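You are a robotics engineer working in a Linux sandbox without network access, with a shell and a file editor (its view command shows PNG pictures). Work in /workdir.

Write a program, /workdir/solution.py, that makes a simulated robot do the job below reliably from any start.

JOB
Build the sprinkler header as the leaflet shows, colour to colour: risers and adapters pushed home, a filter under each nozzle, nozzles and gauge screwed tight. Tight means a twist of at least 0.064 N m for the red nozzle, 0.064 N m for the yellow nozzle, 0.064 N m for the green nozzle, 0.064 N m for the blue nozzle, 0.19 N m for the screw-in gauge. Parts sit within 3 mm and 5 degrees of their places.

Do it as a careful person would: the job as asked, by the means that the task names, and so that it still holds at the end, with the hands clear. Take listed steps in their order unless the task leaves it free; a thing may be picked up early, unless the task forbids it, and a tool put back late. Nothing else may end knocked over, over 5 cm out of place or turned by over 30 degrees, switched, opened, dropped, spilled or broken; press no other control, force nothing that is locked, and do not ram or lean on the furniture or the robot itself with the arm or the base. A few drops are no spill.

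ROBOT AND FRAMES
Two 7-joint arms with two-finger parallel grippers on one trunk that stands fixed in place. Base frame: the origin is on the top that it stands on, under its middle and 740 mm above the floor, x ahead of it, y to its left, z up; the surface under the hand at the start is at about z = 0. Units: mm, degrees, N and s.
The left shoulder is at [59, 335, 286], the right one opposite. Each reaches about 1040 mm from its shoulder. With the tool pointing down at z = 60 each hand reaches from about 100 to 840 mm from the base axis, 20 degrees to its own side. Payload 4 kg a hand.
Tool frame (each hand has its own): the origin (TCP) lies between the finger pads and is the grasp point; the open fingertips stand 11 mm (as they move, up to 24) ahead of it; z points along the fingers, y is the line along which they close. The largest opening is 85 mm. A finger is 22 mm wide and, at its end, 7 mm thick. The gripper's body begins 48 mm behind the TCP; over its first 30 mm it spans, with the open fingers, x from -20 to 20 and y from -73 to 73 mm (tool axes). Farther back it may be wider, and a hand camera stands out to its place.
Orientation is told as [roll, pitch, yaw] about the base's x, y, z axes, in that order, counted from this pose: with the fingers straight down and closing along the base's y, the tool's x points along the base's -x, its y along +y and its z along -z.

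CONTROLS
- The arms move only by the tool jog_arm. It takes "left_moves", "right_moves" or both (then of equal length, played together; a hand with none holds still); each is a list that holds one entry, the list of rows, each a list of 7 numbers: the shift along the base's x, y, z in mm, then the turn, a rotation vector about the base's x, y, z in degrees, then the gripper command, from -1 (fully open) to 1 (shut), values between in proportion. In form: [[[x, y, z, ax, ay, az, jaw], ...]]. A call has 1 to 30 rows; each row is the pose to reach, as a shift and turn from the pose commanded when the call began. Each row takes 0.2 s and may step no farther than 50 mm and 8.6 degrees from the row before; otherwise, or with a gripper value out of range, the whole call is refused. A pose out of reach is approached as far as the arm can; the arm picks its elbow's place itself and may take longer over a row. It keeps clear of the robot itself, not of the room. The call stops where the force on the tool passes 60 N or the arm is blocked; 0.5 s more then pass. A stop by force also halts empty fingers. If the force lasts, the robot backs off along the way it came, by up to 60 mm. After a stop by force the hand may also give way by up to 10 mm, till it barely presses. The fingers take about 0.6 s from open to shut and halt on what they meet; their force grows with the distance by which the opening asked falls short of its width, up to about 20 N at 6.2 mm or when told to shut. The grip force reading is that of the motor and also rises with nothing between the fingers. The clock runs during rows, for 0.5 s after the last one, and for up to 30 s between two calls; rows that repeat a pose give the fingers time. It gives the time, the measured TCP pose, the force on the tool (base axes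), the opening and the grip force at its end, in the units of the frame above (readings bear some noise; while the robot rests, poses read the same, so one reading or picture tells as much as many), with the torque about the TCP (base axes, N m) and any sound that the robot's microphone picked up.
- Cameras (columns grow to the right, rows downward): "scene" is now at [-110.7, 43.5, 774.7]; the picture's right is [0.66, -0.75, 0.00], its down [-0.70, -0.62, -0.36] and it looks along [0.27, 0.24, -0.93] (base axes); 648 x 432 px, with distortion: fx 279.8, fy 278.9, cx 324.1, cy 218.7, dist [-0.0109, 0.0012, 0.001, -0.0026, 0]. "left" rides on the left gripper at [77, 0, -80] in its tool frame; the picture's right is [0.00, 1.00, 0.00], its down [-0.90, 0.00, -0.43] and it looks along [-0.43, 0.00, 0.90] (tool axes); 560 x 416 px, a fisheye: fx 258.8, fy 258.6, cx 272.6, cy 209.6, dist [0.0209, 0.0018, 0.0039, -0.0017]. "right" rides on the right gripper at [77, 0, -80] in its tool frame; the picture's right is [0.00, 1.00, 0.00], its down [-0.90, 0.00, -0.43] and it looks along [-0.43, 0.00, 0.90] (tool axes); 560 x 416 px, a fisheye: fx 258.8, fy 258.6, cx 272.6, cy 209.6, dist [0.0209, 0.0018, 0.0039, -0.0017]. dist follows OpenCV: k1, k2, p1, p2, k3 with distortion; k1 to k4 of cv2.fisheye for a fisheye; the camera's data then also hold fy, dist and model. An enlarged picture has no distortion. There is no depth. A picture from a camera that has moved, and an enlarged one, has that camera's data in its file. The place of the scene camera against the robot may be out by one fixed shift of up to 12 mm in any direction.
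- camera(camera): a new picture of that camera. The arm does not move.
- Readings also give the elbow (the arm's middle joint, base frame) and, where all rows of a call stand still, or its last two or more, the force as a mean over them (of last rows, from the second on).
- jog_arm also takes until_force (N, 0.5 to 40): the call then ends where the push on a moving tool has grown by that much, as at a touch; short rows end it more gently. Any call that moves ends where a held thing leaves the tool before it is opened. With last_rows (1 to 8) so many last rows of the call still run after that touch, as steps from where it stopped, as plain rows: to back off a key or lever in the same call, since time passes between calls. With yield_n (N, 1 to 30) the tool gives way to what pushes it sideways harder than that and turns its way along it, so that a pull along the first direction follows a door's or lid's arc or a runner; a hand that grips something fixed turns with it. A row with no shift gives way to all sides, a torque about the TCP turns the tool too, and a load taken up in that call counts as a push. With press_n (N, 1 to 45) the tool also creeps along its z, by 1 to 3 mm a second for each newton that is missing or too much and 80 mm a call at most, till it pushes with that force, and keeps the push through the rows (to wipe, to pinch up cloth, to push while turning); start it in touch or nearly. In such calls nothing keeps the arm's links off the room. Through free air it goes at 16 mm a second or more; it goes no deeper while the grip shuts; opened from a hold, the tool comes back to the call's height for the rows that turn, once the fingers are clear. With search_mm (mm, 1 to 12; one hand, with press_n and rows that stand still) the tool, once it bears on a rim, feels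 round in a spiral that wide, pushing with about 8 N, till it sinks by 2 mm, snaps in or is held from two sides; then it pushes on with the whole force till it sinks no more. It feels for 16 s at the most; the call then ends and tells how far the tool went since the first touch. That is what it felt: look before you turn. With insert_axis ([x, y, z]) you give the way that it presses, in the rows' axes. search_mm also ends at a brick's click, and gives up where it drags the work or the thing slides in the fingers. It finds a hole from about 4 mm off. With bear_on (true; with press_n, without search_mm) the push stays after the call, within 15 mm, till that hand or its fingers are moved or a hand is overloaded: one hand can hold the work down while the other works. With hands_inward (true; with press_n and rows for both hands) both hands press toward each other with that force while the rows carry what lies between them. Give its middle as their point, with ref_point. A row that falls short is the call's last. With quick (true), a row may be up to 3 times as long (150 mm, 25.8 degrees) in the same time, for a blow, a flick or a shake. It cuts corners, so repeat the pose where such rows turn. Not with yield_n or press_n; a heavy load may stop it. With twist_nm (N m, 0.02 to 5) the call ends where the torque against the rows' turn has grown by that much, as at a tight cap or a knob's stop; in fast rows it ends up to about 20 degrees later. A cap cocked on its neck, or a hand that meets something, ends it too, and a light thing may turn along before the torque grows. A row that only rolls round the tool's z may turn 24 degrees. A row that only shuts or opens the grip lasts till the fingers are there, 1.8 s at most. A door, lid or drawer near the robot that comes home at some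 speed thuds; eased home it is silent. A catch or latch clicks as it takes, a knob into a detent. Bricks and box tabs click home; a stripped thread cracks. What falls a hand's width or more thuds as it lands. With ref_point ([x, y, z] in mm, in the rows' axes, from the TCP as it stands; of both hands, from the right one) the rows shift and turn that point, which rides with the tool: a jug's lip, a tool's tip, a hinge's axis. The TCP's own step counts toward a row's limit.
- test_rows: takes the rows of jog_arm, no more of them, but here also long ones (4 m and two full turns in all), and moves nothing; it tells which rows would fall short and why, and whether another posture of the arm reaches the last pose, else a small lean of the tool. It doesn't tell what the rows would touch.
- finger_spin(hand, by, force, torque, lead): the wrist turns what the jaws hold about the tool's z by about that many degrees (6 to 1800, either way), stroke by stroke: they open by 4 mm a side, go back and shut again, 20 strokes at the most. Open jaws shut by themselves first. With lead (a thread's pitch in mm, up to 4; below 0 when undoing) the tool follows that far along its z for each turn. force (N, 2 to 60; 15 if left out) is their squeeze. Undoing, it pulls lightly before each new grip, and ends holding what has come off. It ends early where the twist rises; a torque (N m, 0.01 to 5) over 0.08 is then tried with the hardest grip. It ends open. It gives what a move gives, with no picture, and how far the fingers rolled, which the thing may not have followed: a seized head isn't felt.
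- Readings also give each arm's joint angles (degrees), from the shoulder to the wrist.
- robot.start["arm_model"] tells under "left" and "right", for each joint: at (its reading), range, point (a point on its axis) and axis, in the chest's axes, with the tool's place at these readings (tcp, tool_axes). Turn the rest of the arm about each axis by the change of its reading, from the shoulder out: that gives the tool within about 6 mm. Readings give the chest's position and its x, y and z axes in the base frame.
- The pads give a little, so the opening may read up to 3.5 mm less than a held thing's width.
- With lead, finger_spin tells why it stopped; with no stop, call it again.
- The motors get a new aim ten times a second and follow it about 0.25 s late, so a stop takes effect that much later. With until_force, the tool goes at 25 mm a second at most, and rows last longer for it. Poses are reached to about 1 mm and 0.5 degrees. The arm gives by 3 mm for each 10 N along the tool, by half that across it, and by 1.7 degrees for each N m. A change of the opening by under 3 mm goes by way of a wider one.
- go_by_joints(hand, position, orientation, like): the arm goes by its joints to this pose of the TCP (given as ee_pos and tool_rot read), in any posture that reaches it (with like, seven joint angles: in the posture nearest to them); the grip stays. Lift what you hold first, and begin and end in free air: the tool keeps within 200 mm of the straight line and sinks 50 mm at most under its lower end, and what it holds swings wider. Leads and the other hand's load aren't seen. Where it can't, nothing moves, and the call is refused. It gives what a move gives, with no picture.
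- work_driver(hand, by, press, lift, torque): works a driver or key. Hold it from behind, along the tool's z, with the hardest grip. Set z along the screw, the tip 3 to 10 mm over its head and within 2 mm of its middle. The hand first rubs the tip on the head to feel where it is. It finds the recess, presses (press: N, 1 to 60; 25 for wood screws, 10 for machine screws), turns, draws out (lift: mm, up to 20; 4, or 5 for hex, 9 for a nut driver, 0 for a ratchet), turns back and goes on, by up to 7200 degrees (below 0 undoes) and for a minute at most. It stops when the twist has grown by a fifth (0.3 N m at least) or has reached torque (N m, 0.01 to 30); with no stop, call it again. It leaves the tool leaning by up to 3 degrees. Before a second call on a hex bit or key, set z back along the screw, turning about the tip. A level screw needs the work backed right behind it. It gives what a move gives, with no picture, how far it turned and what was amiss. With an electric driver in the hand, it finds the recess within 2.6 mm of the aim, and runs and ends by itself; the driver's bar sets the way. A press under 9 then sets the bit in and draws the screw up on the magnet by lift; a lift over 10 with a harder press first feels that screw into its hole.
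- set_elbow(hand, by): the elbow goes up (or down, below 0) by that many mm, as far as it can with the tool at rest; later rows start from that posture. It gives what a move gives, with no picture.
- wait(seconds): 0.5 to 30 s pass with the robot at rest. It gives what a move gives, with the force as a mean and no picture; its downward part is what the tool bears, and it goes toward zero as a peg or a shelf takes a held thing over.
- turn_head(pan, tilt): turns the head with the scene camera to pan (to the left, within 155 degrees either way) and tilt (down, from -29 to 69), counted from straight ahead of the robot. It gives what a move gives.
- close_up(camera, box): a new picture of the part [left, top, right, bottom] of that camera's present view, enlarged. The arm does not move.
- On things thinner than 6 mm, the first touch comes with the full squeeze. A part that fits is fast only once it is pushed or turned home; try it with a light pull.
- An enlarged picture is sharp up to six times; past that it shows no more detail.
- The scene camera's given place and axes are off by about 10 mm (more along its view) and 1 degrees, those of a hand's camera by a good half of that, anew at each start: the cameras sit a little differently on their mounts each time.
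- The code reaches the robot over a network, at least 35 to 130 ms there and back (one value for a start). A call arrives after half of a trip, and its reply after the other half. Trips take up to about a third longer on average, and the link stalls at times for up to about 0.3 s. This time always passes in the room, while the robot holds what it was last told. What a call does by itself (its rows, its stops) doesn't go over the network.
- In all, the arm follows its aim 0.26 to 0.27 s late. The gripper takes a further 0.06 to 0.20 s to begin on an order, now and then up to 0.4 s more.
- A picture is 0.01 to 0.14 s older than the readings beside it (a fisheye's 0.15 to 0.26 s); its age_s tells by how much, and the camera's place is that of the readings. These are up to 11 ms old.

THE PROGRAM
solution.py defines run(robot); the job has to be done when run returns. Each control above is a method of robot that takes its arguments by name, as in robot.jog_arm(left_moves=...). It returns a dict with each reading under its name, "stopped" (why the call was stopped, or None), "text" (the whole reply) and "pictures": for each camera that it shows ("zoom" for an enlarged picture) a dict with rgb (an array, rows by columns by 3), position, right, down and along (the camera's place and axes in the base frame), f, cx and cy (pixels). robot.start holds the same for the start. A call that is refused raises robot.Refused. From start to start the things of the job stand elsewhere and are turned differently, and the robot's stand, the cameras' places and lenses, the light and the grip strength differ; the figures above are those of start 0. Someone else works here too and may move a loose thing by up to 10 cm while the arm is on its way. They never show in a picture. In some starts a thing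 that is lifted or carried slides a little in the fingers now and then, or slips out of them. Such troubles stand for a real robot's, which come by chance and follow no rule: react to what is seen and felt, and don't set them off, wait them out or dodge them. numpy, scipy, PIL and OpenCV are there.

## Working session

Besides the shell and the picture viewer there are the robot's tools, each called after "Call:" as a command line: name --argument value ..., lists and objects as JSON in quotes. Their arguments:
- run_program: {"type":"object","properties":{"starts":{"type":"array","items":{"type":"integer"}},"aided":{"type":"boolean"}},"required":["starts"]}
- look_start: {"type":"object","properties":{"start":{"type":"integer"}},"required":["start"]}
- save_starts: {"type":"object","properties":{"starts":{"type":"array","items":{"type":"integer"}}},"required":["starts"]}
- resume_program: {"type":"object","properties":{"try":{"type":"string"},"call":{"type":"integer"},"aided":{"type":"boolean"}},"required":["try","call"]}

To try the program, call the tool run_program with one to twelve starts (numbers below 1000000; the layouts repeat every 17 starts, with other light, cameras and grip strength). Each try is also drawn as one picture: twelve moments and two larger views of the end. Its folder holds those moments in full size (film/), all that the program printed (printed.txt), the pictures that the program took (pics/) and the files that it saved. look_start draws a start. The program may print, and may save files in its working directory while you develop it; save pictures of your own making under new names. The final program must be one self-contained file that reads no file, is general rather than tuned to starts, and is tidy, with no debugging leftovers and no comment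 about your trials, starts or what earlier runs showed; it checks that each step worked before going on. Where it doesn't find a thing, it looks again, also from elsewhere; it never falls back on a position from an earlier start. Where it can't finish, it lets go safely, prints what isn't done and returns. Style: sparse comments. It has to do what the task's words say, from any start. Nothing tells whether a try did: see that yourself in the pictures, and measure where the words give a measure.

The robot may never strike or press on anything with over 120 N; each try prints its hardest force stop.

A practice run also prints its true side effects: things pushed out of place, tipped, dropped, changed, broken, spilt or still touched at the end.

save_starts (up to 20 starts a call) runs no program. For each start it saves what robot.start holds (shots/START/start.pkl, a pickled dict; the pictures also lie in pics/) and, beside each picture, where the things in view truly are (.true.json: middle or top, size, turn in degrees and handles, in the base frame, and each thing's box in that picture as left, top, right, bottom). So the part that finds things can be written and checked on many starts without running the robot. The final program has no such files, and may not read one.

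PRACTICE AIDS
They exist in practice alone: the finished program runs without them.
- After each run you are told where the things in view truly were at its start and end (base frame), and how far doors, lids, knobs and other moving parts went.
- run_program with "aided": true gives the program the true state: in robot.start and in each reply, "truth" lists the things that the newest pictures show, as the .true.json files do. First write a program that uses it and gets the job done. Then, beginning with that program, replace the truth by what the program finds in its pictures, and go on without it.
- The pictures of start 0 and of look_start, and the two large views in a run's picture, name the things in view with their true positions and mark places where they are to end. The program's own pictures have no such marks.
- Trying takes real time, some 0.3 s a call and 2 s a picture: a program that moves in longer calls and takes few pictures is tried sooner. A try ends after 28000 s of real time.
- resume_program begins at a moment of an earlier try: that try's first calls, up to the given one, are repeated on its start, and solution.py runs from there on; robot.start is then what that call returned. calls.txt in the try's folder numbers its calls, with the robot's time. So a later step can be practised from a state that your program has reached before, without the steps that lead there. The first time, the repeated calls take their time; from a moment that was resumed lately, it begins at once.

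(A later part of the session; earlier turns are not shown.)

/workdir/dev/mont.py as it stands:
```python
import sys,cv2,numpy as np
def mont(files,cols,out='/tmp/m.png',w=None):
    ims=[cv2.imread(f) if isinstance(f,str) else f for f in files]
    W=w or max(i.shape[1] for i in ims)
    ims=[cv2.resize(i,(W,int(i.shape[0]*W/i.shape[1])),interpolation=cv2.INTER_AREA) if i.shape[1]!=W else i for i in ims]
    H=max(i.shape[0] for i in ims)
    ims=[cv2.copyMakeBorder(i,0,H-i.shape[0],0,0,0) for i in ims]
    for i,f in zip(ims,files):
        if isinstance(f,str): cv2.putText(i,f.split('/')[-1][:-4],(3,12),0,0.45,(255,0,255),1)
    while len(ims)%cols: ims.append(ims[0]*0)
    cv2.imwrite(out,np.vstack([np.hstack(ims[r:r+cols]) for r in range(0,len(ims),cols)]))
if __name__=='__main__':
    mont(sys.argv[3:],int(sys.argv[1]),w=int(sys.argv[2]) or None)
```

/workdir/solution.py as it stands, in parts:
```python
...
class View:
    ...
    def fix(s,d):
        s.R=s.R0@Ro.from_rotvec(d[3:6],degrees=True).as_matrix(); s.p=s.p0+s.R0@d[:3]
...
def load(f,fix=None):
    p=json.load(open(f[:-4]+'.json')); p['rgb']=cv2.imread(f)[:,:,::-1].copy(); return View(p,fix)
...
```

View /tmp/m.png

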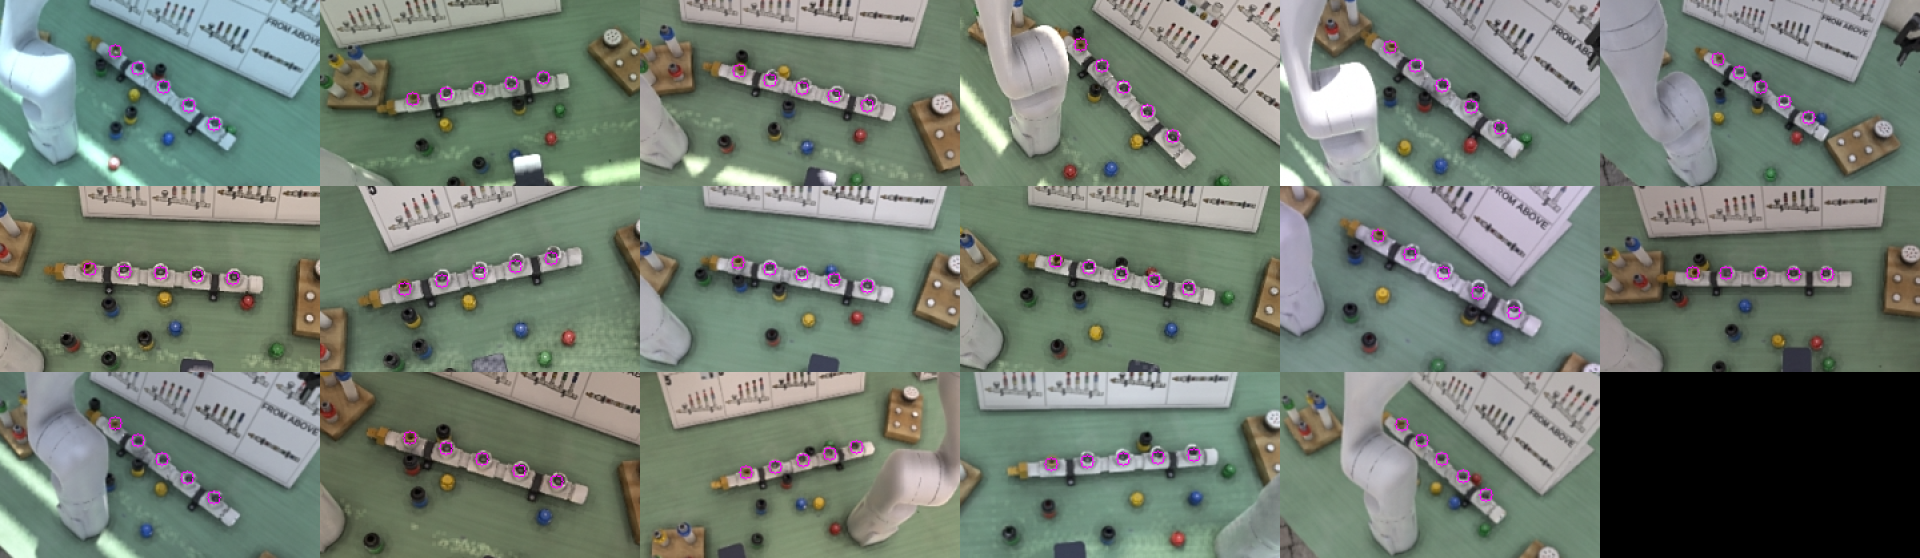

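```bash
cd /workdir
mkdir -p dev/src; cat > dev/src/00_head.py <<'E'
"""Builds the sprinkler header: gauge, risers, adapters, filters, nozzles.

Lengths are in mm, angles in degrees, forces in N, all in the base frame unless named otherwise.
"""
import itertools
from dataclasses import dataclass, field

import cv2
import numpy as np
from scipy.optimize import least_squares, minimize
from scipy.spatial.transform import Rotation

UP = np.array([0.0, 0.0, 1.0])


class Trouble(Exception):
    """A step did not go as planned."""


def unit(v):
    return v / (np.linalg.norm(v, axis=-1, keepdims=True) + 1e-12)


def heading(degrees):
    return np.array([np.cos(np.radians(degrees)), np.sin(np.radians(degrees)), 0.0])


def at_height(point, z):
    return np.array([point[0], point[1], z], float)


def turn(rotvec):
    return Rotation.from_rotvec(rotvec, degrees=True).as_matrix()


def angle_between(a, b):
    return np.degrees(np.arccos(np.clip(np.dot(unit(a), unit(b)), -1, 1)))


def segment_distance(points, a, b):
    d = b - a
    t = np.clip((points - a) @ d / (d @ d + 1e-9), 0, 1)
    return np.linalg.norm(points - a - t[..., None] * d, axis=-1)


E
cat > dev/src/10_camera.py <<'E'
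# ---------------------------------------------------------------- cameras

class View:
    """A picture with its camera's geometry. `fix` is the mounting error: shift and turn in camera axes."""

    def __init__(self, picture, fix=np.zeros(6)):
        self.picture = picture
        self.rgb = np.asarray(picture['rgb'])
        self.size = np.array(self.rgb.shape[1::-1])
        self.focal = np.array([picture['f'], picture.get('fy', picture['f'])])
        self.centre = np.array([picture['cx'], picture['cy']])
        self.fisheye = picture.get('model') == 'fisheye'
        self.dist = np.array(picture.get('dist', np.zeros(5)), float)
        self.given_axes = Rotation.from_matrix(
            np.array([picture[k] for k in ('right', 'down', 'along')]).T).as_matrix()
        self.correct(fix)

    def correct(self, fix):
        self.eye = np.array(self.picture['position']) + self.given_axes @ fix[:3]
        self.axes = self.given_axes @ turn(fix[3:])

    def project(self, points):
        q, k = (np.asarray(points, float) - self.eye) @ self.axes, self.dist
        if self.fisheye:
            r = np.hypot(q[..., 0], q[..., 1]) + 1e-9
            t = np.arctan2(r, q[..., 2])
            m = q[..., :2] * (t * np.polyval([*k[3::-1], 1], t * t) / r)[..., None]
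        else:
            x, y = np.moveaxis(np.clip(q[..., :2] / np.maximum(q[..., 2:], 1e-3), -3, 3), -1, 0)
            r2 = x * x + y * y
            g = 1 + r2 * (k[0] + r2 * k[1])
            m = np.stack([x * g + 2 * k[2] * x * y + k[3] * (r2 + 2 * x * x),
                          y * g + 2 * k[3] * x * y + k[2] * (r2 + 2 * y * y)], -1)
        return m * self.focal + self.centre

    def ray(self, pixels):
        m = (np.asarray(pixels, float) - self.centre) / self.focal
        if self.fisheye:
            t = r = np.linalg.norm(m, axis=-1, keepdims=True) + 1e-9
            for _ in range(8):
                t = r / np.polyval([*self.dist[3::-1], 1], t * t)
            q = np.concatenate([m * np.sin(t) / r, np.cos(t)], -1)
        else:
            m = cv2.undistortPoints(m.reshape(-1, 1, 2), np.eye(3), self.dist).reshape(m.shape)
            q = unit(np.concatenate([m, np.ones_like(m[..., :1])], -1))
        return q @ self.axes.T

    def on_plane(self, pixels, z):
        d = self.ray(pixels)
        return self.eye + d * ((z - self.eye[2]) / np.minimum(d[..., 2:], -1e-3))

    def sample(self, image, points):
        """The image's values where the points are seen; zero outside the picture."""
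        uv = self.project(points).astype(np.float32)
        flat = uv.reshape(-1, uv.shape[-2], 2)
        values = cv2.remap(image, flat, None, cv2.INTER_LINEAR)
        return values.reshape(uv.shape[:-1] + image.shape[2:])


E
cat > dev/src/30_arm.py <<'E'
# ---------------------------------------------------------------- arms

FLIP = np.diag([-1.0, 1.0, -1.0])
UPPER_ARM, FOREARM, WRIST_TO_TCP, LINK_RADIUS = 420.8, 314.3, 309.5, 48.0
FULL_GAP, FINGERTIP = 85.0, 23.5


def tool_axes(yaw, tilt=0.0):
    """Fingers down and closing level; a tilt over zero leans the wrist away from the camera's side."""
    angles = np.stack(np.broadcast_arrays(yaw, tilt), -1)
    return Rotation.from_euler('ZY', angles, degrees=True).as_matrix() @ FLIP


def box_points(*ranges):
    grid = np.array(list(itertools.product(
        *(np.linspace(a, b, int(abs(b - a) / 14) + 2) for a, b in ranges))))
    return grid[((grid == grid.min(0)) | (grid == grid.max(0))).sum(1) >= 2]


def hand_points(gap):
    """Points on the outline of the gripper, its camera and the wrist, in the tool frame."""
    half = gap / 2
    knuckle = 64 + 9 * gap / FULL_GAP
    finger = [box_points((-11, 11), (half, half + 8), (FINGERTIP, 16)),
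              box_points((-11, 11), (half, half + 14), (15, -20))]
    finger += [box_points((-18, 18), (half, np.interp(z, (20, 60), (half + 16, knuckle))), (-z, -z - 1))
               for z in (22, 34, 46)]
    finger = np.vstack(finger)
    wrist = [at_height(r * heading(a), -z) for z, r in [(80, 38), (100, 38), *((z, 47) for z in range(120, 320, 25))]
             for a in range(0, 360, 20)]
    return np.vstack([finger, finger * [1, -1, 1], wrist,
                      box_points((-20, 20), (-knuckle, knuckle), (-56, -90)),
                      box_points((-20, 20), (-40, 40), (-47, -48)),
                      box_points((30, 97), (-22, 22), (-76, -115)),
                      box_points((30, 78), (-46, 46), (-122, -174)),
                      box_points((-30, -53), (-25, 25), (-78, -122))])


class Arm:
    def __init__(self, rig, side):
        self.rig, self.side = rig, side
        self.mirror = np.array([1.0, 1.0 if side == 'left' else -1.0, 1.0])
        self.model = {k: np.array(v) for k, v in rig.robot.start['arm_model'][side].items()}
        self.chest = np.array(rig.state['chest position'])
        self.shoulder = at_height(self.model['point'][0], 0) + self.chest
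        self.aim = self.position, self.axes
        self.opening = FULL_GAP
        self.load = None
        self.fix = np.zeros(6)
        self.calibrated = False
        self.lens = rig.robot.camera(camera=side)['pictures'][side]
        self.camera_at = (self.lens['position'] - self.position) @ self.axes
        self.camera_axes = self.axes.T @ View(self.lens).axes

    def reading(self, name):
        return np.array(self.rig.state[f'{self.side}_{name}'], float)

    @property
    def position(self):
        return self.reading('ee_pos')

    @property
    def axes(self):
        return Rotation.from_euler('xyz', self.reading('tool_rot'), degrees=True).as_matrix() @ FLIP

    @property
    def joints(self):
        return self.reading('joint angles')

    @property
    def gap(self):
        return float(self.reading('finger_gap'))

    def solve(self, position, axes):
        """Elbow-up joint angles for one pose or many, and whether they are within range."""
        tool = (axes * self.mirror * self.mirror[:, None]).reshape(-1, 3, 3)
        w = (position - self.shoulder) * self.mirror - WRIST_TO_TCP * tool[:, :, 2]
        span = np.linalg.norm(w, axis=1)
        bend = np.arccos(np.clip((span ** 2 - UPPER_ARM ** 2 - FOREARM ** 2) / (2 * UPPER_ARM * FOREARM), -1, 1))
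        swing = np.arctan2(w[:, 1], w[:, 0])
        lean = np.arccos(w[:, 2] / span) - np.arctan2(FOREARM * np.sin(bend), UPPER_ARM + FOREARM * np.cos(bend))
        forearm = Rotation.from_euler('ZY', np.c_[swing, lean + bend]).as_matrix()
        m = forearm.transpose(0, 2, 1) @ tool
        q = np.degrees(np.c_[-swing, lean, 0 * lean, bend, np.arctan2(m[:, 1, 2], m[:, 0, 2]),
                             np.arccos(np.clip(m[:, 2, 2], -1, 1)), np.arctan2(-m[:, 2, 1], m[:, 2, 0])])
        low, high = self.model['range'].T
        ok = ((q > low + [40, 5, 0, 20, 75, 132, 15]) & (q < high - [40, 5, 0, 1.5, 75, 4, 15])).all(1)
        return (q, ok) if np.ndim(axes) == 3 else (q[0], ok[0])

    def forward(self, joints):
        """TCP, tool axes and the places of shoulder, elbow and wrist at these joint angles."""
        m = self.model
        spin, shift, places = np.eye(3), self.chest, []
        for point, step in zip(m['point'], turn(m['axis'] * (joints - m['at'])[:, None])):
            places.append(spin @ point + shift)
            spin, shift = spin @ step, shift + spin @ (point - step @ point)
        return spin @ m['tcp'] + shift, spin @ m['tool_axes'].T, places[1::2]

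    def outline(self):
        points = hand_points(self.opening or self.gap)
        return points if self.load is None else np.vstack([points, self.load.outline()])

    def capsules(self, joints=None):
        tcp, axes, (shoulder, elbow, wrist) = self.forward(self.joints if joints is None else joints)
        return [(at_height(self.shoulder, 0), self.shoulder, LINK_RADIUS), (shoulder, elbow, LINK_RADIUS + 4),
                (elbow, wrist, LINK_RADIUS), (wrist, tcp, LINK_RADIUS),
                (tcp - 130 * axes[:, 2], tcp - 70 * axes[:, 2], 100.0)]

    def jog(self, rows, **options):
        """Runs rows of shift and turn; gives why they ended early, if they did."""
        jaw = 1 - 2 * self.opening / FULL_GAP
        moves = [[[*map(float, row), float(jaw)] for row in rows]]
        reply = self.rig.call('jog_arm', **{f'{self.side}_moves': moves}, **options)
        stop = reply['stopped'] or ('out of reach' if 'out of reach' in reply['text'] else None)
        if stop or 'press_n' in options:
            self.aim = self.position, self.axes
        else:
            self.aim = self.aim[0] + rows[-1][:3], turn(rows[-1][3:]) @ self.aim[1]
        return stop

    def slide(self, position, axes=None, step=30.0, settle=2, **options):
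        shift = position - self.aim[0]
        spin = np.zeros(3) if axes is None else Rotation.from_matrix(axes @ self.aim[1].T).as_rotvec(degrees=True)
        count = int(max(min(np.linalg.norm(shift) / step, 27), np.linalg.norm(spin) / 8)) + 1
        parts = [*np.linspace(0, 1, count + 1)[1:], *[1] * settle]
        return self.jog([np.r_[shift, spin] * p for p in parts], **options)

    def move(self, position, axes=None, **options):
        stop = self.slide(position, axes, **options)
        if stop:
            raise Trouble(f'the {self.side} arm stopped on its way ({stop})')

    def grip(self, opening):
        self.opening = float(np.clip(opening, 0, FULL_GAP))
        self.jog([np.zeros(6)])

    def swing(self, position, axes):
        angles = Rotation.from_matrix(axes @ FLIP).as_euler('xyz', degrees=True)
        try:
            reply = self.rig.call('go_by_joints', hand=self.side, position=position.tolist(),
                                  orientation=angles.tolist(), like=self.solve(position, axes)[0].tolist())
        except self.rig.robot.Refused as refusal:
            raise Trouble(f'the {self.side} arm cannot go there ({refusal})')
        self.aim = self.position, self.axes
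        if reply['stopped'] or np.linalg.norm(self.position - position) > 5:
            raise Trouble(f'the {self.side} arm did not arrive ({reply["stopped"]})')

    def picture(self):
        return View(self.rig.robot.camera(camera=self.side)['pictures'][self.side], self.fix)

    def close_up(self, point, radius):
        right, down, along = (self.axes @ self.camera_axes).T
        whole = View({**self.lens, 'position': self.position + self.axes @ self.camera_at,
                      'right': right, 'down': down, 'along': along}, self.fix)
        return self.rig.close_up(self.side, whole, point, radius)


class Rig:
    def __init__(self, robot):
        self.robot = robot
        self.state = robot.start
        self.arms = [Arm(self, side) for side in ('left', 'right')]
        self.scene_fix = np.zeros(6)
        ahead = heading(self.state['head pan, tilt'][0])
        self.mast = [(0 * UP, 10 * UP, 50.0), (80 * UP, 80 * UP + 55 * ahead, 36.0),
                     (80 * UP, 780 * UP - 60 * ahead, 45.0)]

    def call(self, control, **arguments):
        self.state = getattr(self.robot, control)(**arguments)
        return self.state

    def other(self, arm):
        return self.arms[arm is self.arms[0]]

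    def scene(self):
        return View(self.robot.camera(camera='scene')['pictures']['scene'], self.scene_fix)

    def close_up(self, camera, whole, point, radius):
        """An enlarged picture of the ball round the point; `whole` is the camera's present view."""
        half = int(np.clip(whole.focal[0] * radius / np.linalg.norm(point - whole.eye), 47, 150))
        corner = np.clip(whole.project(point) - half, 0, whole.size - 2 * half).astype(int)
        zoom = self.robot.close_up(camera=camera, box=[*corner.tolist(), *(corner + 2 * half).tolist()])
        view = View(zoom['pictures']['zoom'])
        view.eye, view.axes = whole.eye, whole.axes @ whole.given_axes.T @ view.given_axes
        return view


E
cat > dev/build.sh <<'E'
#!/bin/bash
# dev/build.sh [extra files...] -> solution.py
cd /workdir; cat dev/src/*.py "$@" > solution.py; python3 -m py_compile solution.py
E
chmod +x dev/build.sh; dev/build.sh; python3 - <<'E'
import pickle,sys; sys.path.insert(0,'/workdir'); sys.path.insert(0,'/workdir/dev')
from solution import *
np.set_printoptions(precision=1,suppress=True,linewidth=200)
class R:
    def __init__(s,n): s.start=pickle.load(open(f'/workdir/shots/{n}/start.pkl','rb'))
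    def camera(s,camera): return s.start
for n in (0,5):
  rig=Rig(R(n))
  for a in rig.arms:
    print(a.camera_at,a.shoulder, a.forward(a.joints)[0]-a.position, a.forward(a.joints)[2][1]-a.reading('elbow'))
    for p,y,t in (([300,100,50],180,0),([250,-100,150],120,20),([100,0,43],220,-30),([400,0,300],90,30)):
        A=tool_axes(y,t); q,ok=a.solve(np.array(p,float),A); f=a.forward(q)
        print('  ',q,ok,f[0]-p,Rotation.from_matrix(f[1]@A.T).as_rotvec(degrees=True))
print(len(hand_points(40)))
E
```

```text
[ 75.5   0.1 -78.6] [ 60.  329.9 285.7] [-0.7  0.6 -0.8] [ 0.1  1.6 -1.4]
   [ 43.8  30.1   0.  127.2   0.   22.6 -43.8] True [-0.9 -1.  -0. ] [0. 0. 0.]
   [ 67.9  21.9   0.  116.6   7.3  21.8 -14.2] True [-1.2 -0.5 -0. ] [0. 0. 0.]
   [ 55.5  36.5   0.  138.1 -86.1  29.9 -10.8] True [-0.6 -0.9 -0. ] [-0.  0.  0.]
   [ 27.3  13.1   0.  100.9 -32.5  55.9  78.9] True [-0.5 -1.2  0.1] [0. 0. 0.]
[ 77.1  -1.5 -79.7] [  60.  -330.1  285.7] [0.5 0.1 0.3] [-2.9 -0.8 -0.9]
   [ 60.8  42.6   0.   96.    0.   41.4 -60.8] True [-1.1  0.7  0. ] [ 0.  0. -0.]
   [  66.9   20.3    0.   119.3   19.7   54.3 -140.4] True [-1.2  0.5 -0.1] [ 0.  0. -0.]
   [ 69.7  45.2   0.  104.3 -17.   58.2 -17.2] True [-1.2  0.6  0.1] [ 0.  0. -0.]
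   [  55.    41.6    0.    54.3   17.6  108.6 -143. ] True [-1.1  0.8 -0.1] [0. 0. 0.]
[ 77.7   0.9 -78.8] [ 59.9 329.9 285.8] [-0.1  0.  -0.2] [0.2 0.2 0.1]
   [ 43.8  30.2   0.  127.2   0.   22.6 -43.8] True [-0.9 -1.1  0. ] [-0.  0. -0.]
   [ 67.9  21.9   0.  116.6   7.3  21.8 -14.2] True [-1.3 -0.6  0. ] [-0.  0. -0.]
   [ 55.5  36.5   0.  138.1 -86.2  29.9 -10.7] True [-0.6 -0.8  0. ] [-0. -0. -0.]
   [ 27.2  13.1   0.  100.9 -32.5  55.9  78.9] True [-0.4 -1.2  0.2] [-0. -0. -0.]
[ 76.3   1.2 -79.9] [  59.9 -330.1  285.8] [-0.3  0.7  0.1] [0.3 1.5 0.1]
   [ 60.8  42.6   0.   96.    0.   41.3 -60.8] True [-1.2  0.8  0. ] [-0. -0.  0.]
   [  66.9   20.3    0.   119.3   19.7   54.3 -140.4] True [-1.2  0.5 -0.1] [-0. -0.  0.]
   [ 69.7  45.2   0.  104.3 -17.   58.2 -17.2] True [-1.2  0.6  0. ] [-0. -0.  0.]
   [  55.    41.6    0.    54.2   17.6  108.6 -142.9] True [-1.1  0.8 -0.1] [-0. -0.  0.]
612
```

```bash
cd /workdir; python3 - <<'E'
p='dev/src/30_arm.py'; s=open(p).read()
s=s.replace("""        view.eye, view.axes = whole.eye, whole.axes @ whole.given_axes.T @ view.given_axes
""","""        view.eye = view.eye + whole.eye - whole.picture['position']
        view.axes = whole.axes @ whole.given_axes.T @ view.axes
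""")
open(p,'w').write(s)
E
cat > dev/src/40_plan.py <<'E'
# ---------------------------------------------------------------- planning

def capsule_gaps(points, capsules):
    """Distances from each point to the surface of each capsule (end, end, radius)."""
    a, b, radius = (np.array(column) for column in zip(*capsules))
    p, d = points[:, None, :a.shape[1]] - a, b - a
    t = np.clip((p * d).sum(-1) / ((d * d).sum(-1) + 1e-9), 0, 1)
    return np.linalg.norm(p - t[..., None] * d, axis=-1) - radius


class Space:
    """What one arm must keep clear of: the robot, and blocks (end, end, radius, top) on the bench."""

    def __init__(self, arm, blocks):
        self.arm = arm
        self.robot = arm.rig.mast + arm.rig.other(arm).capsules()
        self.outlines = [(a[:2], b[:2], radius) for a, b, radius, _ in blocks]
        self.tops = np.array([block[3] for block in blocks])

    def room(self, joints, position, axes, points, headroom=3.0):
        """Sideways room to the things on the bench, and room to the robot."""
        cloud = position + points @ axes.T
        own = self.arm.capsules(joints)
        links = np.vstack([np.linspace(a, b, 12) for a, b, _ in own[1:3]])
        solid = np.vstack([cloud, links - LINK_RADIUS * UP])
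        solid = solid[solid[:, 2] < self.tops.max() + headroom]
        gaps = capsule_gaps(solid, self.outlines)[solid[:, 2:] < self.tops + headroom]
        bench = gaps.min(initial=100.0) if cloud[:, 2].min() > min(headroom, 2.0) else -100.0
        robot = min(capsule_gaps(cloud[::2], self.robot + own[:2]).min(),
                    capsule_gaps(links, self.robot).min() - LINK_RADIUS)
        return bench, robot

    def best_pose(self, poses, points, least=3.0, enough=15.0, since=None):
        """The cheapest (cost, position, axes, joints) of the poses (extra cost, position, axes), or None."""
        extra, positions, axes = (np.array(column) for column in zip(*poses))
        joints, ok = self.arm.solve(positions, axes)
        costs = extra + 0.1 * np.abs(joints - (self.arm.joints if since is None else since)).max(1)
        costs += 0.1 * np.maximum(np.abs(joints[:, 6]) - 120, 0)
        best = None
        for i in sorted(np.flatnonzero(ok), key=lambda i: costs[i]):
            if best and best[0] < costs[i]:
                break
            bench, robot = self.room(joints[i], positions[i], axes[i], points)
            cost = costs[i] + 4 * max(enough - bench, 0) + max(35 - robot, 0)
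            if bench >= least and robot >= 10 and (not best or cost < best[0]):
                best = cost, positions[i], axes[i], joints[i]
        return best

    def route(self, start, goal, points):
        """The lowest heights between which a swing of the joints is clear, or None."""
        (a, a_axes, a_joints), (b, b_axes) = start, goal
        for level in np.arange(min(a[2], b[2]), 521, 20):
            ends = at_height(a, max(a[2], level)), at_height(b, max(b[2], level))
            (first, first_ok), (last, last_ok) = self.arm.solve(ends[0], a_axes), self.arm.solve(ends[1], b_axes)
            if level <= a[2]:
                first, first_ok = a_joints, True
            if not (first_ok and last_ok):
                continue
            rooms = np.array([self.room(q, *self.arm.forward(q)[:2], points, headroom=18.0)
                              for q in np.linspace(first, last, int(np.abs(last - first).max() / 5) + 3)])
            if rooms[:, 0].min() > 12 and rooms[:, 1].min() > min(15, rooms[0, 1] - 2, rooms[-1, 1] - 2):
                return ends

    def travel(self, position, axes):
        """Up, over and down to the pose, by way of a pose in front of the shoulder if need be."""
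        arm, points = self.arm, self.arm.outline()
        here = *arm.aim, arm.joints
        legs = [(self.route(here, (position, axes), points), axes)]
        for out in (-25, 0, 25):
            if all(ends for ends, _ in legs):
                break
            bearing = out * arm.mirror[1]
            via = at_height(arm.shoulder + 300 * heading(bearing), 400), tool_axes(180 + bearing)
            legs = [(self.route(here, via, points), via[1]),
                    (self.route((*via, arm.solve(*via)[0]), (position, axes), points), axes)]
        if not all(ends for ends, _ in legs):
            raise Trouble(f'no clear way for the {arm.side} arm')
        for (first, last), leg_axes in legs:
            if abs(first[2] - arm.aim[0][2]) > 1:
                arm.move(first, settle=0)
            arm.swing(last, leg_axes)
        if last[2] > position[2] + 1:
            arm.move(position, axes)

    def viewpoint(self, point, distance, yaws=range(0, 360, 15)):
        """A pose from which the hand's camera looks steeply down on the point, or None."""
        arm, poses = self.arm, []
        sight = arm.camera_axes @ unit(np.array([0, -0.1, 1]))
        for yaw, tilt, farther in itertools.product(yaws, (-20, -10, 0, 15, 30, 45, 60), (0, 40, 80)):
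            axes = tool_axes(yaw, tilt)
            eye = point - (distance + farther) * axes @ sight
            poses.append((0.4 * abs(tilt - 5) + 0.2 * farther, eye - axes @ arm.camera_at, axes))
        return self.best_pose(poses, arm.outline(), least=20, enough=20)


E
cat > /tmp/tail.py <<'E'
import pickle
def run(robot):
    np.set_printoptions(precision=1,suppress=True,linewidth=200)
    rig=Rig(robot); L,R=rig.arms
    M=pickle.load(open('/workdir/dev/manifolds.pkl','rb')); 
    key=min(range(17),key=lambda n:np.linalg.norm(np.array(pickle.load(open(f'/workdir/shots/{n}/start.pkl','rb'))['left_ee_pos'])-robot.start['left_ee_pos']))
    m=np.array([*M[key][:2],0.]); Y=np.array([0,1.,0]); X=np.array([1.,0,0])
    blocks=[(m-1000*Y,m+1000*Y,500,135),(m+300*X-1000*Y,m+300*X+1000*Y,90,290)]
    log=[]; truth={}
    def note(tag,a,v):
        log.append((tag,a.side if a else 'scene',a and a.position,a and a.axes,v.picture))
    def park(a):
        y=a.mirror[1]*np.clip(m[1]*a.mirror[1]+400,450,700)
        sp=Space(a,blocks); p=sp.best_pose([(0,np.array([x,y,400.]),tool_axes(w)) for w in range(0,360,20) for x in (240,280)],a.outline()); sp.travel(p[1],p[2])
    try:
        first=L if m[1]>0 else R
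        park(rig.other(first))
        for a in (first,rig.other(first)):
            sg=a.mirror[1]; near=m+Y*np.clip(a.shoulder[1]-m[1],-70,70)*(abs(m[1]-a.shoulder[1])>400)
            for tag,p,d,yaws in (('rack',at_height(m+sg*300*Y-50*X,30),330,range(0,360,15)),('mid',at_height(m+sg*70*Y-80*X,30),330,range(0,360,15)),('calA',at_height(near,62),190,range(105,151,15)),('calB',at_height(near,62),190,range(210,256,15))):
                sp=Space(a,blocks); b=sp.viewpoint(p,d,yaws)
                if not b: print(a.side,tag,'none'); continue
                t=rig.state['time']; sp.travel(b[1],b[2]); note(tag,a,a.picture())
                if tag[0]=='c': note(tag+'z',a,a.close_up(p,90))
                print(a.side[0],tag,b[1].round(),round(rig.state['time']-t),end='; ')
            park(a)
        s=rig.scene(); note('scene',None,s); note('leaflet',None,rig.close_up('scene',s,m+235*X+140*UP,300))
    except Trouble as e: print('TROUBLE',e)
    pickle.dump((key,log),open('data.pkl','wb')); print(rig.state['time'])
E
dev/build.sh /tmp/tail.py
```

```text
(no output)
```

Call:
run_program --starts '[16,14]'

```text
start 16: the program ran to its end; ended at 55 s after 32 calls; force stops 0; side effects: none; picture: runs/016_start16/film.png
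truly, at the start (base frame, mm): filter screen middle [138.0, 67.0, 27.0], turned -87.0 degrees; filter screen middle [141.0, 21.0, 27.0], turned -87.0 degrees; filter screen middle [184.0, 70.0, 27.0], turned -87.0 degrees; filter screen middle [187.0, 24.0, 27.0], turned -87.0 degrees; red-collared riser middle [74.0, 678.0, 43.0], turned -99.0 degrees; red spray adapter middle [107.0, 542.0, 24.0], turned -109.0 degrees; red nozzle middle [292.0, 300.0, 13.0], turned -100.0 degrees; yellow-collared riser middle [142.0, 728.0, 52.0], turned -99.0 degrees; yellow spray adapter middle [182.0, 405.0, 24.0], turned -115.0 degrees; yellow nozzle middle [205.0, 350.0, 13.0], turned -98.0 degrees; green-collared riser middle [83.0, 738.0, 61.0], turned -99.0 degrees; green spray adapter middle [162.0, 535.0, 24.0], turned -115.0 degrees; green nozzle middle [208.0, 194.0, 13.0], turned -78.0 degrees; blue-collared riser middle [133.0, 669.0, 70.0], turned -99.0 degrees; blue spray adapter middle [154.0, 477.0, 24.0], turned -58.0 degrees; blue nozzle middle [208.0, 291.0, 13.0], turned -98.0 degrees
truly, at the end (base frame, mm): filter screen middle [138.0, 67.0, 27.0], turned -87.0 degrees; filter screen middle [141.0, 21.0, 27.0], turned -87.0 degrees; filter screen middle [184.0, 70.0, 27.0], turned -87.0 degrees; filter screen middle [187.0, 24.0, 27.0], turned -87.0 degrees; red-collared riser middle [74.0, 678.0, 43.0], turned -99.0 degrees; red spray adapter middle [107.0, 542.0, 24.0], turned -109.0 degrees; red nozzle middle [292.0, 300.0, 13.0], turned -100.0 degrees; yellow-collared riser middle [142.0, 728.0, 52.0], turned -99.0 degrees; yellow spray adapter middle [182.0, 405.0, 24.0], turned -115.0 degrees; yellow nozzle middle [205.0, 350.0, 13.0], turned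 -98.0 degrees; green-collared riser middle [83.0, 738.0, 61.0], turned -99.0 degrees; green spray adapter middle [162.0, 535.0, 24.0], turned -115.0 degrees; green nozzle middle [208.0, 194.0, 13.0], turned -78.0 degrees; blue-collared riser middle [133.0, 669.0, 70.0], turned -99.0 degrees; blue spray adapter middle [154.0, 477.0, 24.0], turned -58.0 degrees; blue nozzle middle [208.0, 291.0, 13.0], turned -98.0 degrees
l rack [230. 662. 262.] 3; l mid [152. 470. 262.] 2; l calA [244. 383. 162.] 8; l calB [244. 369. 162.] 6; r rack [229. 102. 261.] 6; r mid [210. 308. 261.] 4; r calA [257. 307. 199.] 2; r calB [256. 308. 199.] 4; 54.6

start 14: the program ran to its end; ended at 52 s after 31 calls; force stops 0; side effects: none; picture: runs/016_start14/film.png
truly, at the start (base frame, mm): filter screen middle [296.0, -509.0, 27.0], turned -120.0 degrees; filter screen middle [273.0, -549.0, 27.0], turned -120.0 degrees; filter screen middle [336.0, -532.0, 27.0], turned -120.0 degrees; filter screen middle [313.0, -572.0, 27.0], turned -120.0 degrees; red-collared riser middle [72.0, 94.0, 43.0], turned -101.0 degrees; red spray adapter middle [219.0, -175.0, 24.0], turned -128.0 degrees; red nozzle middle [70.0, -251.0, 13.0], turned -101.0 degrees; yellow-collared riser middle [142.0, 142.0, 52.0], turned -101.0 degrees; yellow spray adapter middle [278.0, -254.0, 24.0], turned -97.0 degrees; yellow nozzle middle [143.0, -235.0, 13.0], turned -81.0 degrees; green-collared riser middle [83.0, 153.0, 61.0], turned -101.0 degrees; green spray adapter middle [90.0, -63.0, 24.0], turned -129.0 degrees; green nozzle middle [293.0, -318.0, 13.0], turned -111.0 degrees; blue-collared riser middle [131.0, 83.0, 70.0], turned -101.0 degrees; blue spray adapter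 middle [169.0, -94.0, 24.0], turned -92.0 degrees; blue nozzle middle [153.0, -192.0, 13.0], turned -84.0 degrees
truly, at the end (base frame, mm): filter screen middle [296.0, -509.0, 27.0], turned -120.0 degrees; filter screen middle [273.0, -549.0, 27.0], turned -120.0 degrees; filter screen middle [336.0, -532.0, 27.0], turned -120.0 degrees; filter screen middle [313.0, -572.0, 27.0], turned -120.0 degrees; red-collared riser middle [72.0, 94.0, 43.0], turned -101.0 degrees; red spray adapter middle [219.0, -175.0, 24.0], turned -128.0 degrees; red nozzle middle [70.0, -251.0, 13.0], turned -101.0 degrees; yellow-collared riser middle [142.0, 142.0, 52.0], turned -101.0 degrees; yellow spray adapter middle [278.0, -254.0, 24.0], turned -97.0 degrees; yellow nozzle middle [143.0, -235.0, 13.0], turned -81.0 degrees; green-collared riser middle [83.0, 153.0, 61.0], turned -101.0 degrees; green spray adapter middle [90.0, -63.0, 24.0], turned -129.0 degrees; green nozzle middle [293.0, -318.0, 13.0], turned -111.0 degrees; blue-collared riser middle [131.0, 83.0, 70.0], turned -101.0 degrees; blue spray adapter middle [169.0, -94.0, 24.0], turned -92.0 degrees; blue nozzle middle [153.0, -192.0, 13.0], turned -84.0 degrees
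r rack [ 170. -521.  261.] 5; r mid [ 201. -298.  261.] 4; r calA [ 252. -212.  199.] 2; r calB [ 251. -212.  199.] 4; l rack [220. 107. 263.] 4; l mid [ 147. -167.  262.] 4; l calA [ 248. -130.  162.] 5; l calB [ 242. -149.  162.] 8; TROUBLE the left arm did not arrive (None)
51.7
```

```bash
cd /workdir; tail -4 runs/016_start14/calls.txt | cut -c1-400; ls runs/016_start14 runs/016_start14/pics | head -50 | tr '\n' ' '; python3 dev/mont.py 4 480 $(ls runs/016_start16/pics/*.png | tail -14) runs/016_start14/film/$(ls runs/016_start14/film | tail -1)
```

```text
28 44.7 s camera
29 44.9 s close_up
30 46.5 s jog_arm
31 51.7 s go_by_joints
runs/016_start14: calls.txt data.pkl film film.png pics printed.txt solution.py  runs/016_start14/pics: 000_left.json 000_left.png 000_right.json 000_right.png 000_scene.json 000_scene.png 001_left.json 001_left.png 002_right.json 002_right.png 008_right.json 008_right.png 011_right.json 011_right.png 013_right.json 013_right.png 014_zoom.json 014_zoom.png 017_right.json 017_right.png 018_zoom.json 018_zoom.png 022_left.json 022_left.png 024_left.json 024_left.png 028_left.json 028_left.png 029_zoom.json 029_zoom.png 034_left.json 034_left.png 035_zoom.json 035_zoom.png 
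```

View /tmp/m.png

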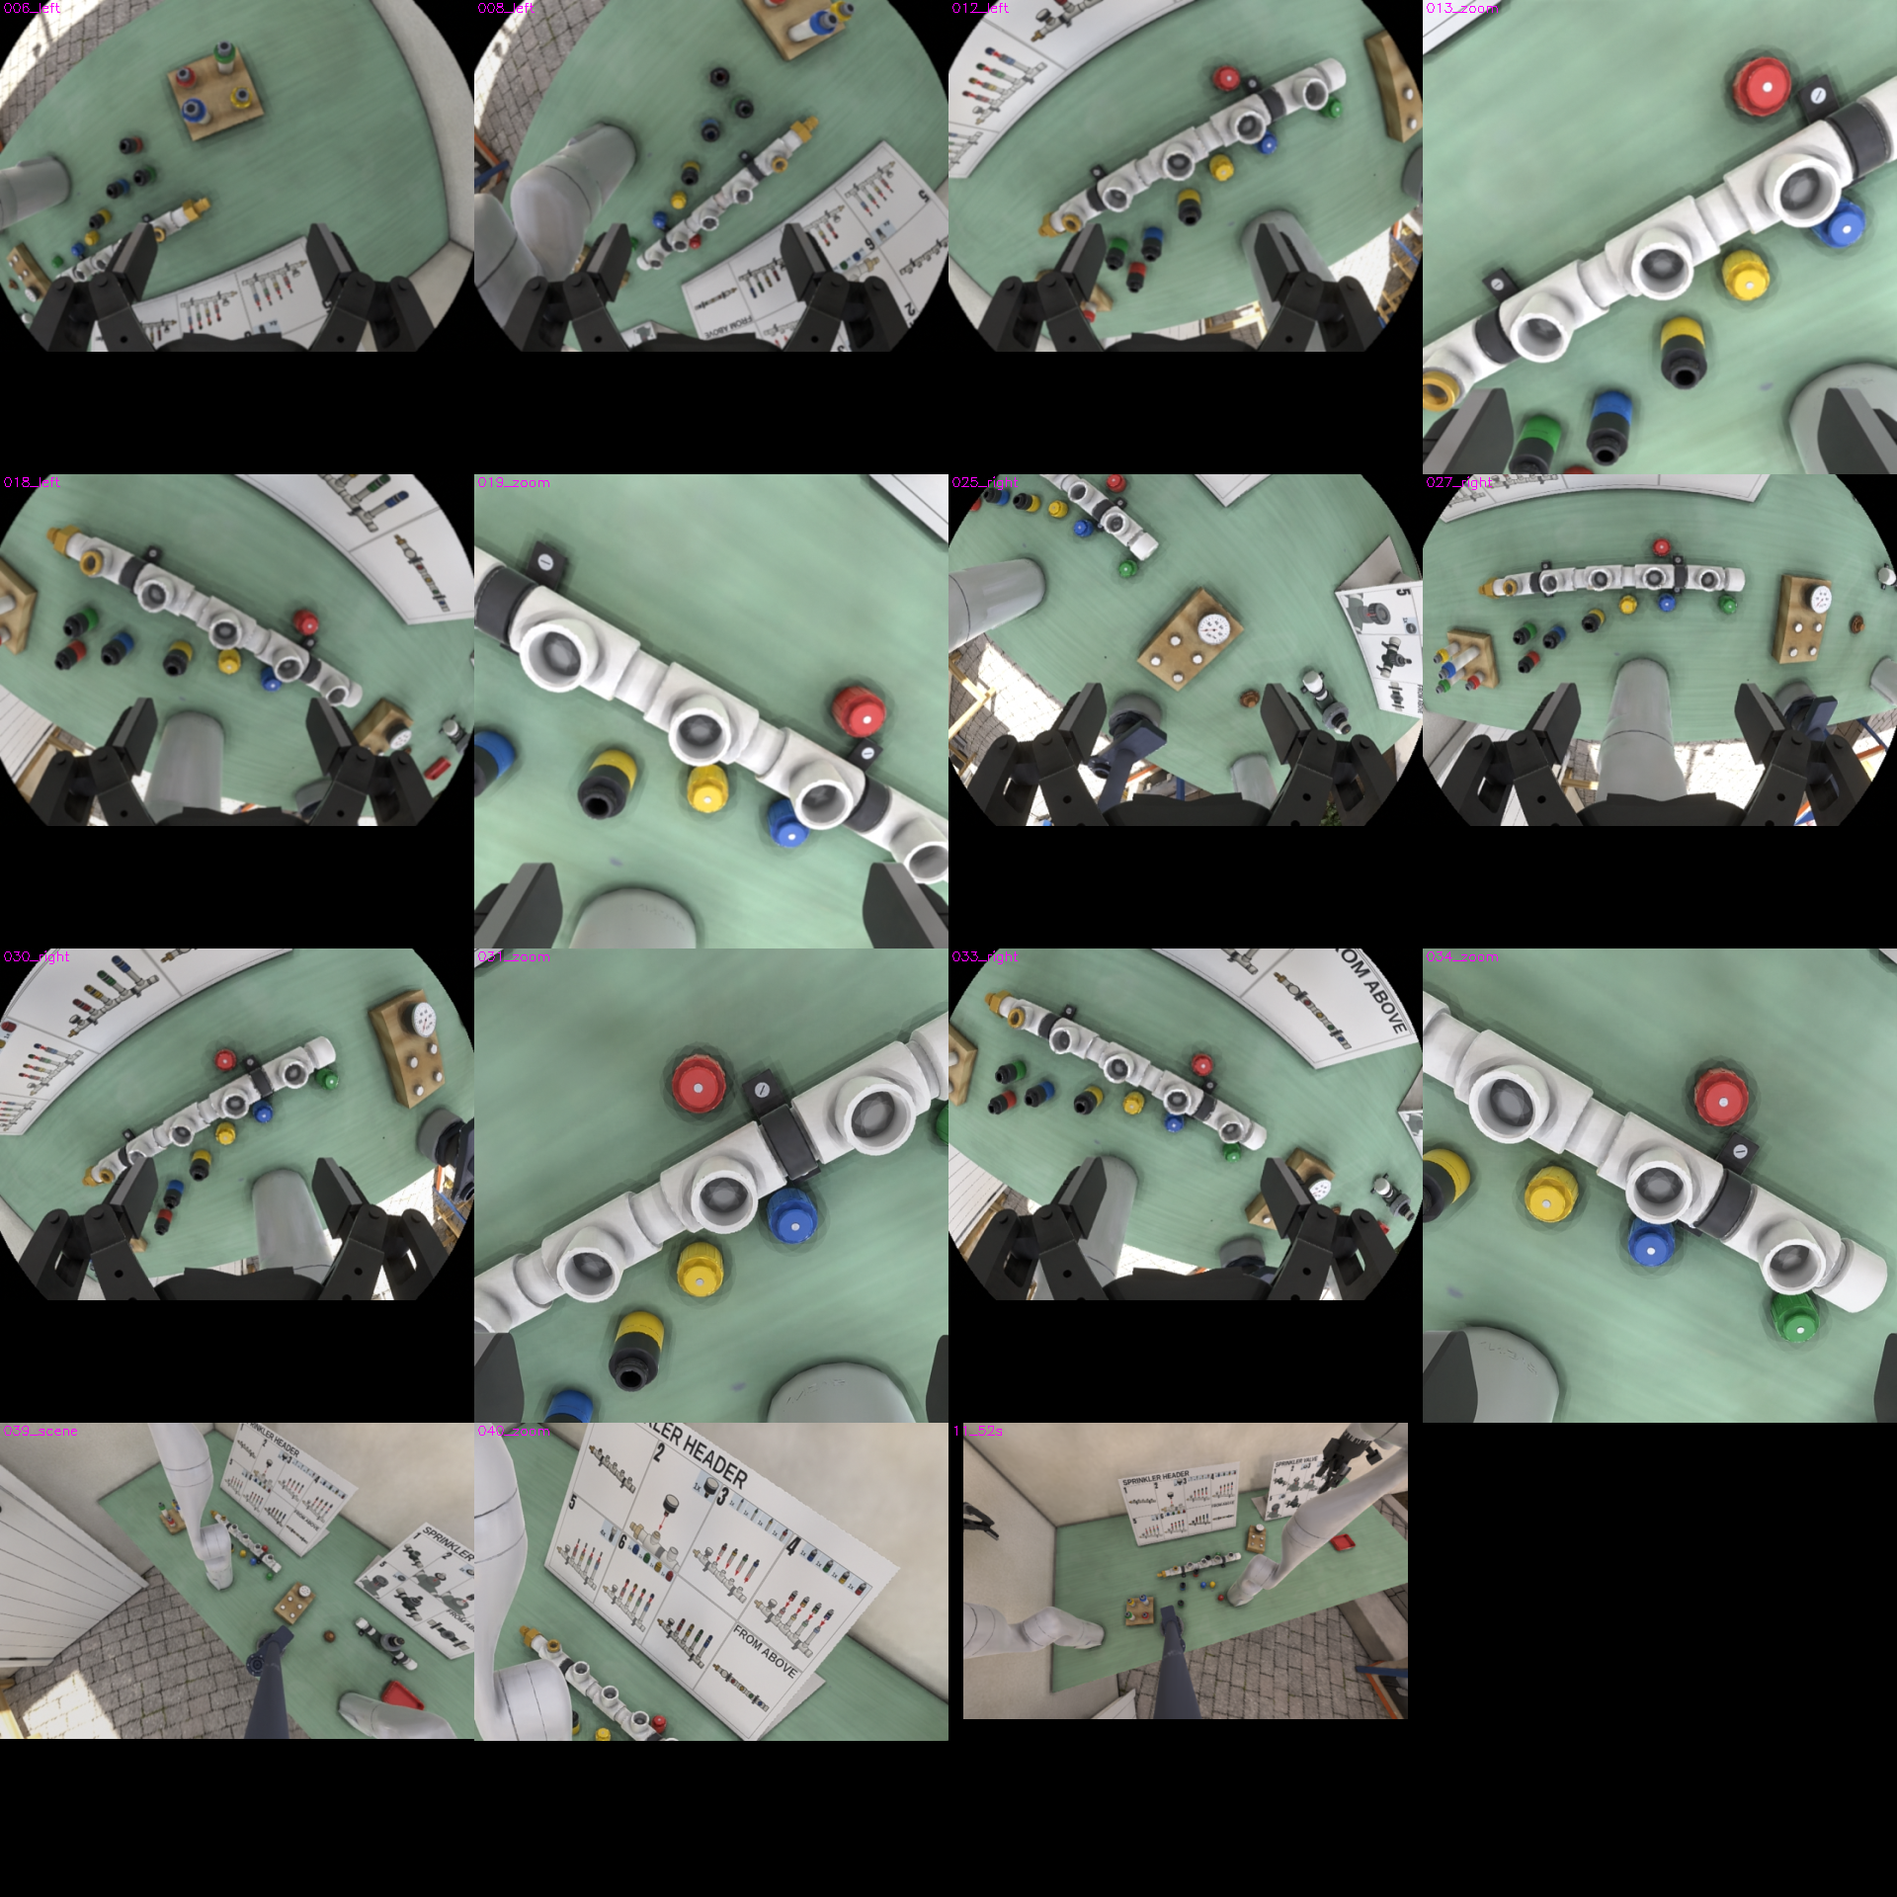

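```bash
cd /workdir; python3 - <<'E'
import pickle,sys; sys.path.insert(0,'/workdir')
from solution import *
np.set_printoptions(precision=1,suppress=True,linewidth=200)
M=pickle.load(open('dev/manifolds.pkl','rb'))
for n,pts in ((14,[(135,151),(128,394),(255,180),(398,162)]),(15,[(67,368),(125,95),(250,161),(440,160)]),(16,[(135,105),(280,275)]),(2,[(58,257),(130,137),(235,150),(418,169)]),(8,[(56,275),(150,85),(257,150),(430,168)])):
    v=View(pickle.load(open(f'shots/{n}/start.pkl','rb'))['pictures']['scene'])
    print(n,M[n],v.on_plane(np.array(pts,float),0)[:,:2]-M[n][:2])
for s in (14,16):
    k,log=pickle.load(open(f'runs/016_start{s}/data.pkl','rb'))
    for tag,side,p,A,pic in log:
        if p is not None and tag[-1]!='z': print(side,tag,(pic['position']-p)@A, Rotation.from_matrix(A.T@View(pic).axes).as_rotvec(degrees=True))
E
python3 dev/mont.py 2 800 runs/016_start14/film/$(ls runs/016_start14/film | tail -1) runs/016_start14/film.png
```

```text
14 (np.float64(252.0), np.float64(-212.0), np.float64(88.0)) [[ 485.4  711. ]
 [-337.4  717.4]
 [ 218.6  287.7]
 [ 144.9 -247.4]]
15 (np.float64(244.0), np.float64(-120.0), np.float64(90.0)) [[-351.8  707.9]
 [ 464.6  714.2]
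 [ 176.4  298.2]
 [ 139.  -268.7]]
16 (np.float64(256.0), np.float64(376.0), np.float64(90.0)) [[-352.7  717.4]
 [-374.5 -149.5]]
2 (np.float64(232.0), np.float64(84.0), np.float64(90.0)) [[-366.3  710.1]
 [  58.8  732. ]
 [ 110.2  371.4]
 [ 210.9 -220.4]]
8 (np.float64(232.0), np.float64(64.0), np.float64(90.0)) [[-341.2  706.5]
 [ 368.6  743. ]
 [ 166.2  272.8]
 [ 208.4 -296.4]]
right rack [ 78.   -0.  -79.3] [-20.  -20.   88.4]
right mid [ 76.2   0.8 -79.4] [-20.  -20.1  88.5]
right calA [ 76.4   0.7 -79.9] [-20.  -20.2  88.4]
right calB [ 75.8  -0.5 -79.6] [-19.9 -20.1  88.3]
left rack [ 77.   -0.9 -78.8] [-20.  -19.9  88.4]
left mid [ 77.3  -1.1 -79.2] [-20.1 -19.9  88.4]
left calA [ 78.   -0.2 -79. ] [-20.  -20.   88.4]
left calB [ 76.7   0.9 -79.3] [-19.9 -20.   88.4]
left rack [ 77.2  -0.9 -78.9] [-20.  -20.   88.4]
left mid [ 77.   -0.9 -78.7] [-19.9 -20.   88.4]
left calA [ 76.    0.9 -78.9] [-20.  -20.   88.4]
left calB [ 75.9  -0.2 -79. ] [-20.  -20.   88.3]
right rack [ 77.6  -1.  -79.3] [-20.  -20.1  88.4]
right mid [ 76.7  -0.9 -79.5] [-19.9 -20.   88.4]
right calA [ 76.   -0.8 -79.6] [-20.  -20.   88.4]
right calB [ 77.5  -0.9 -79.6] [-20.  -20.1  88.3]
```

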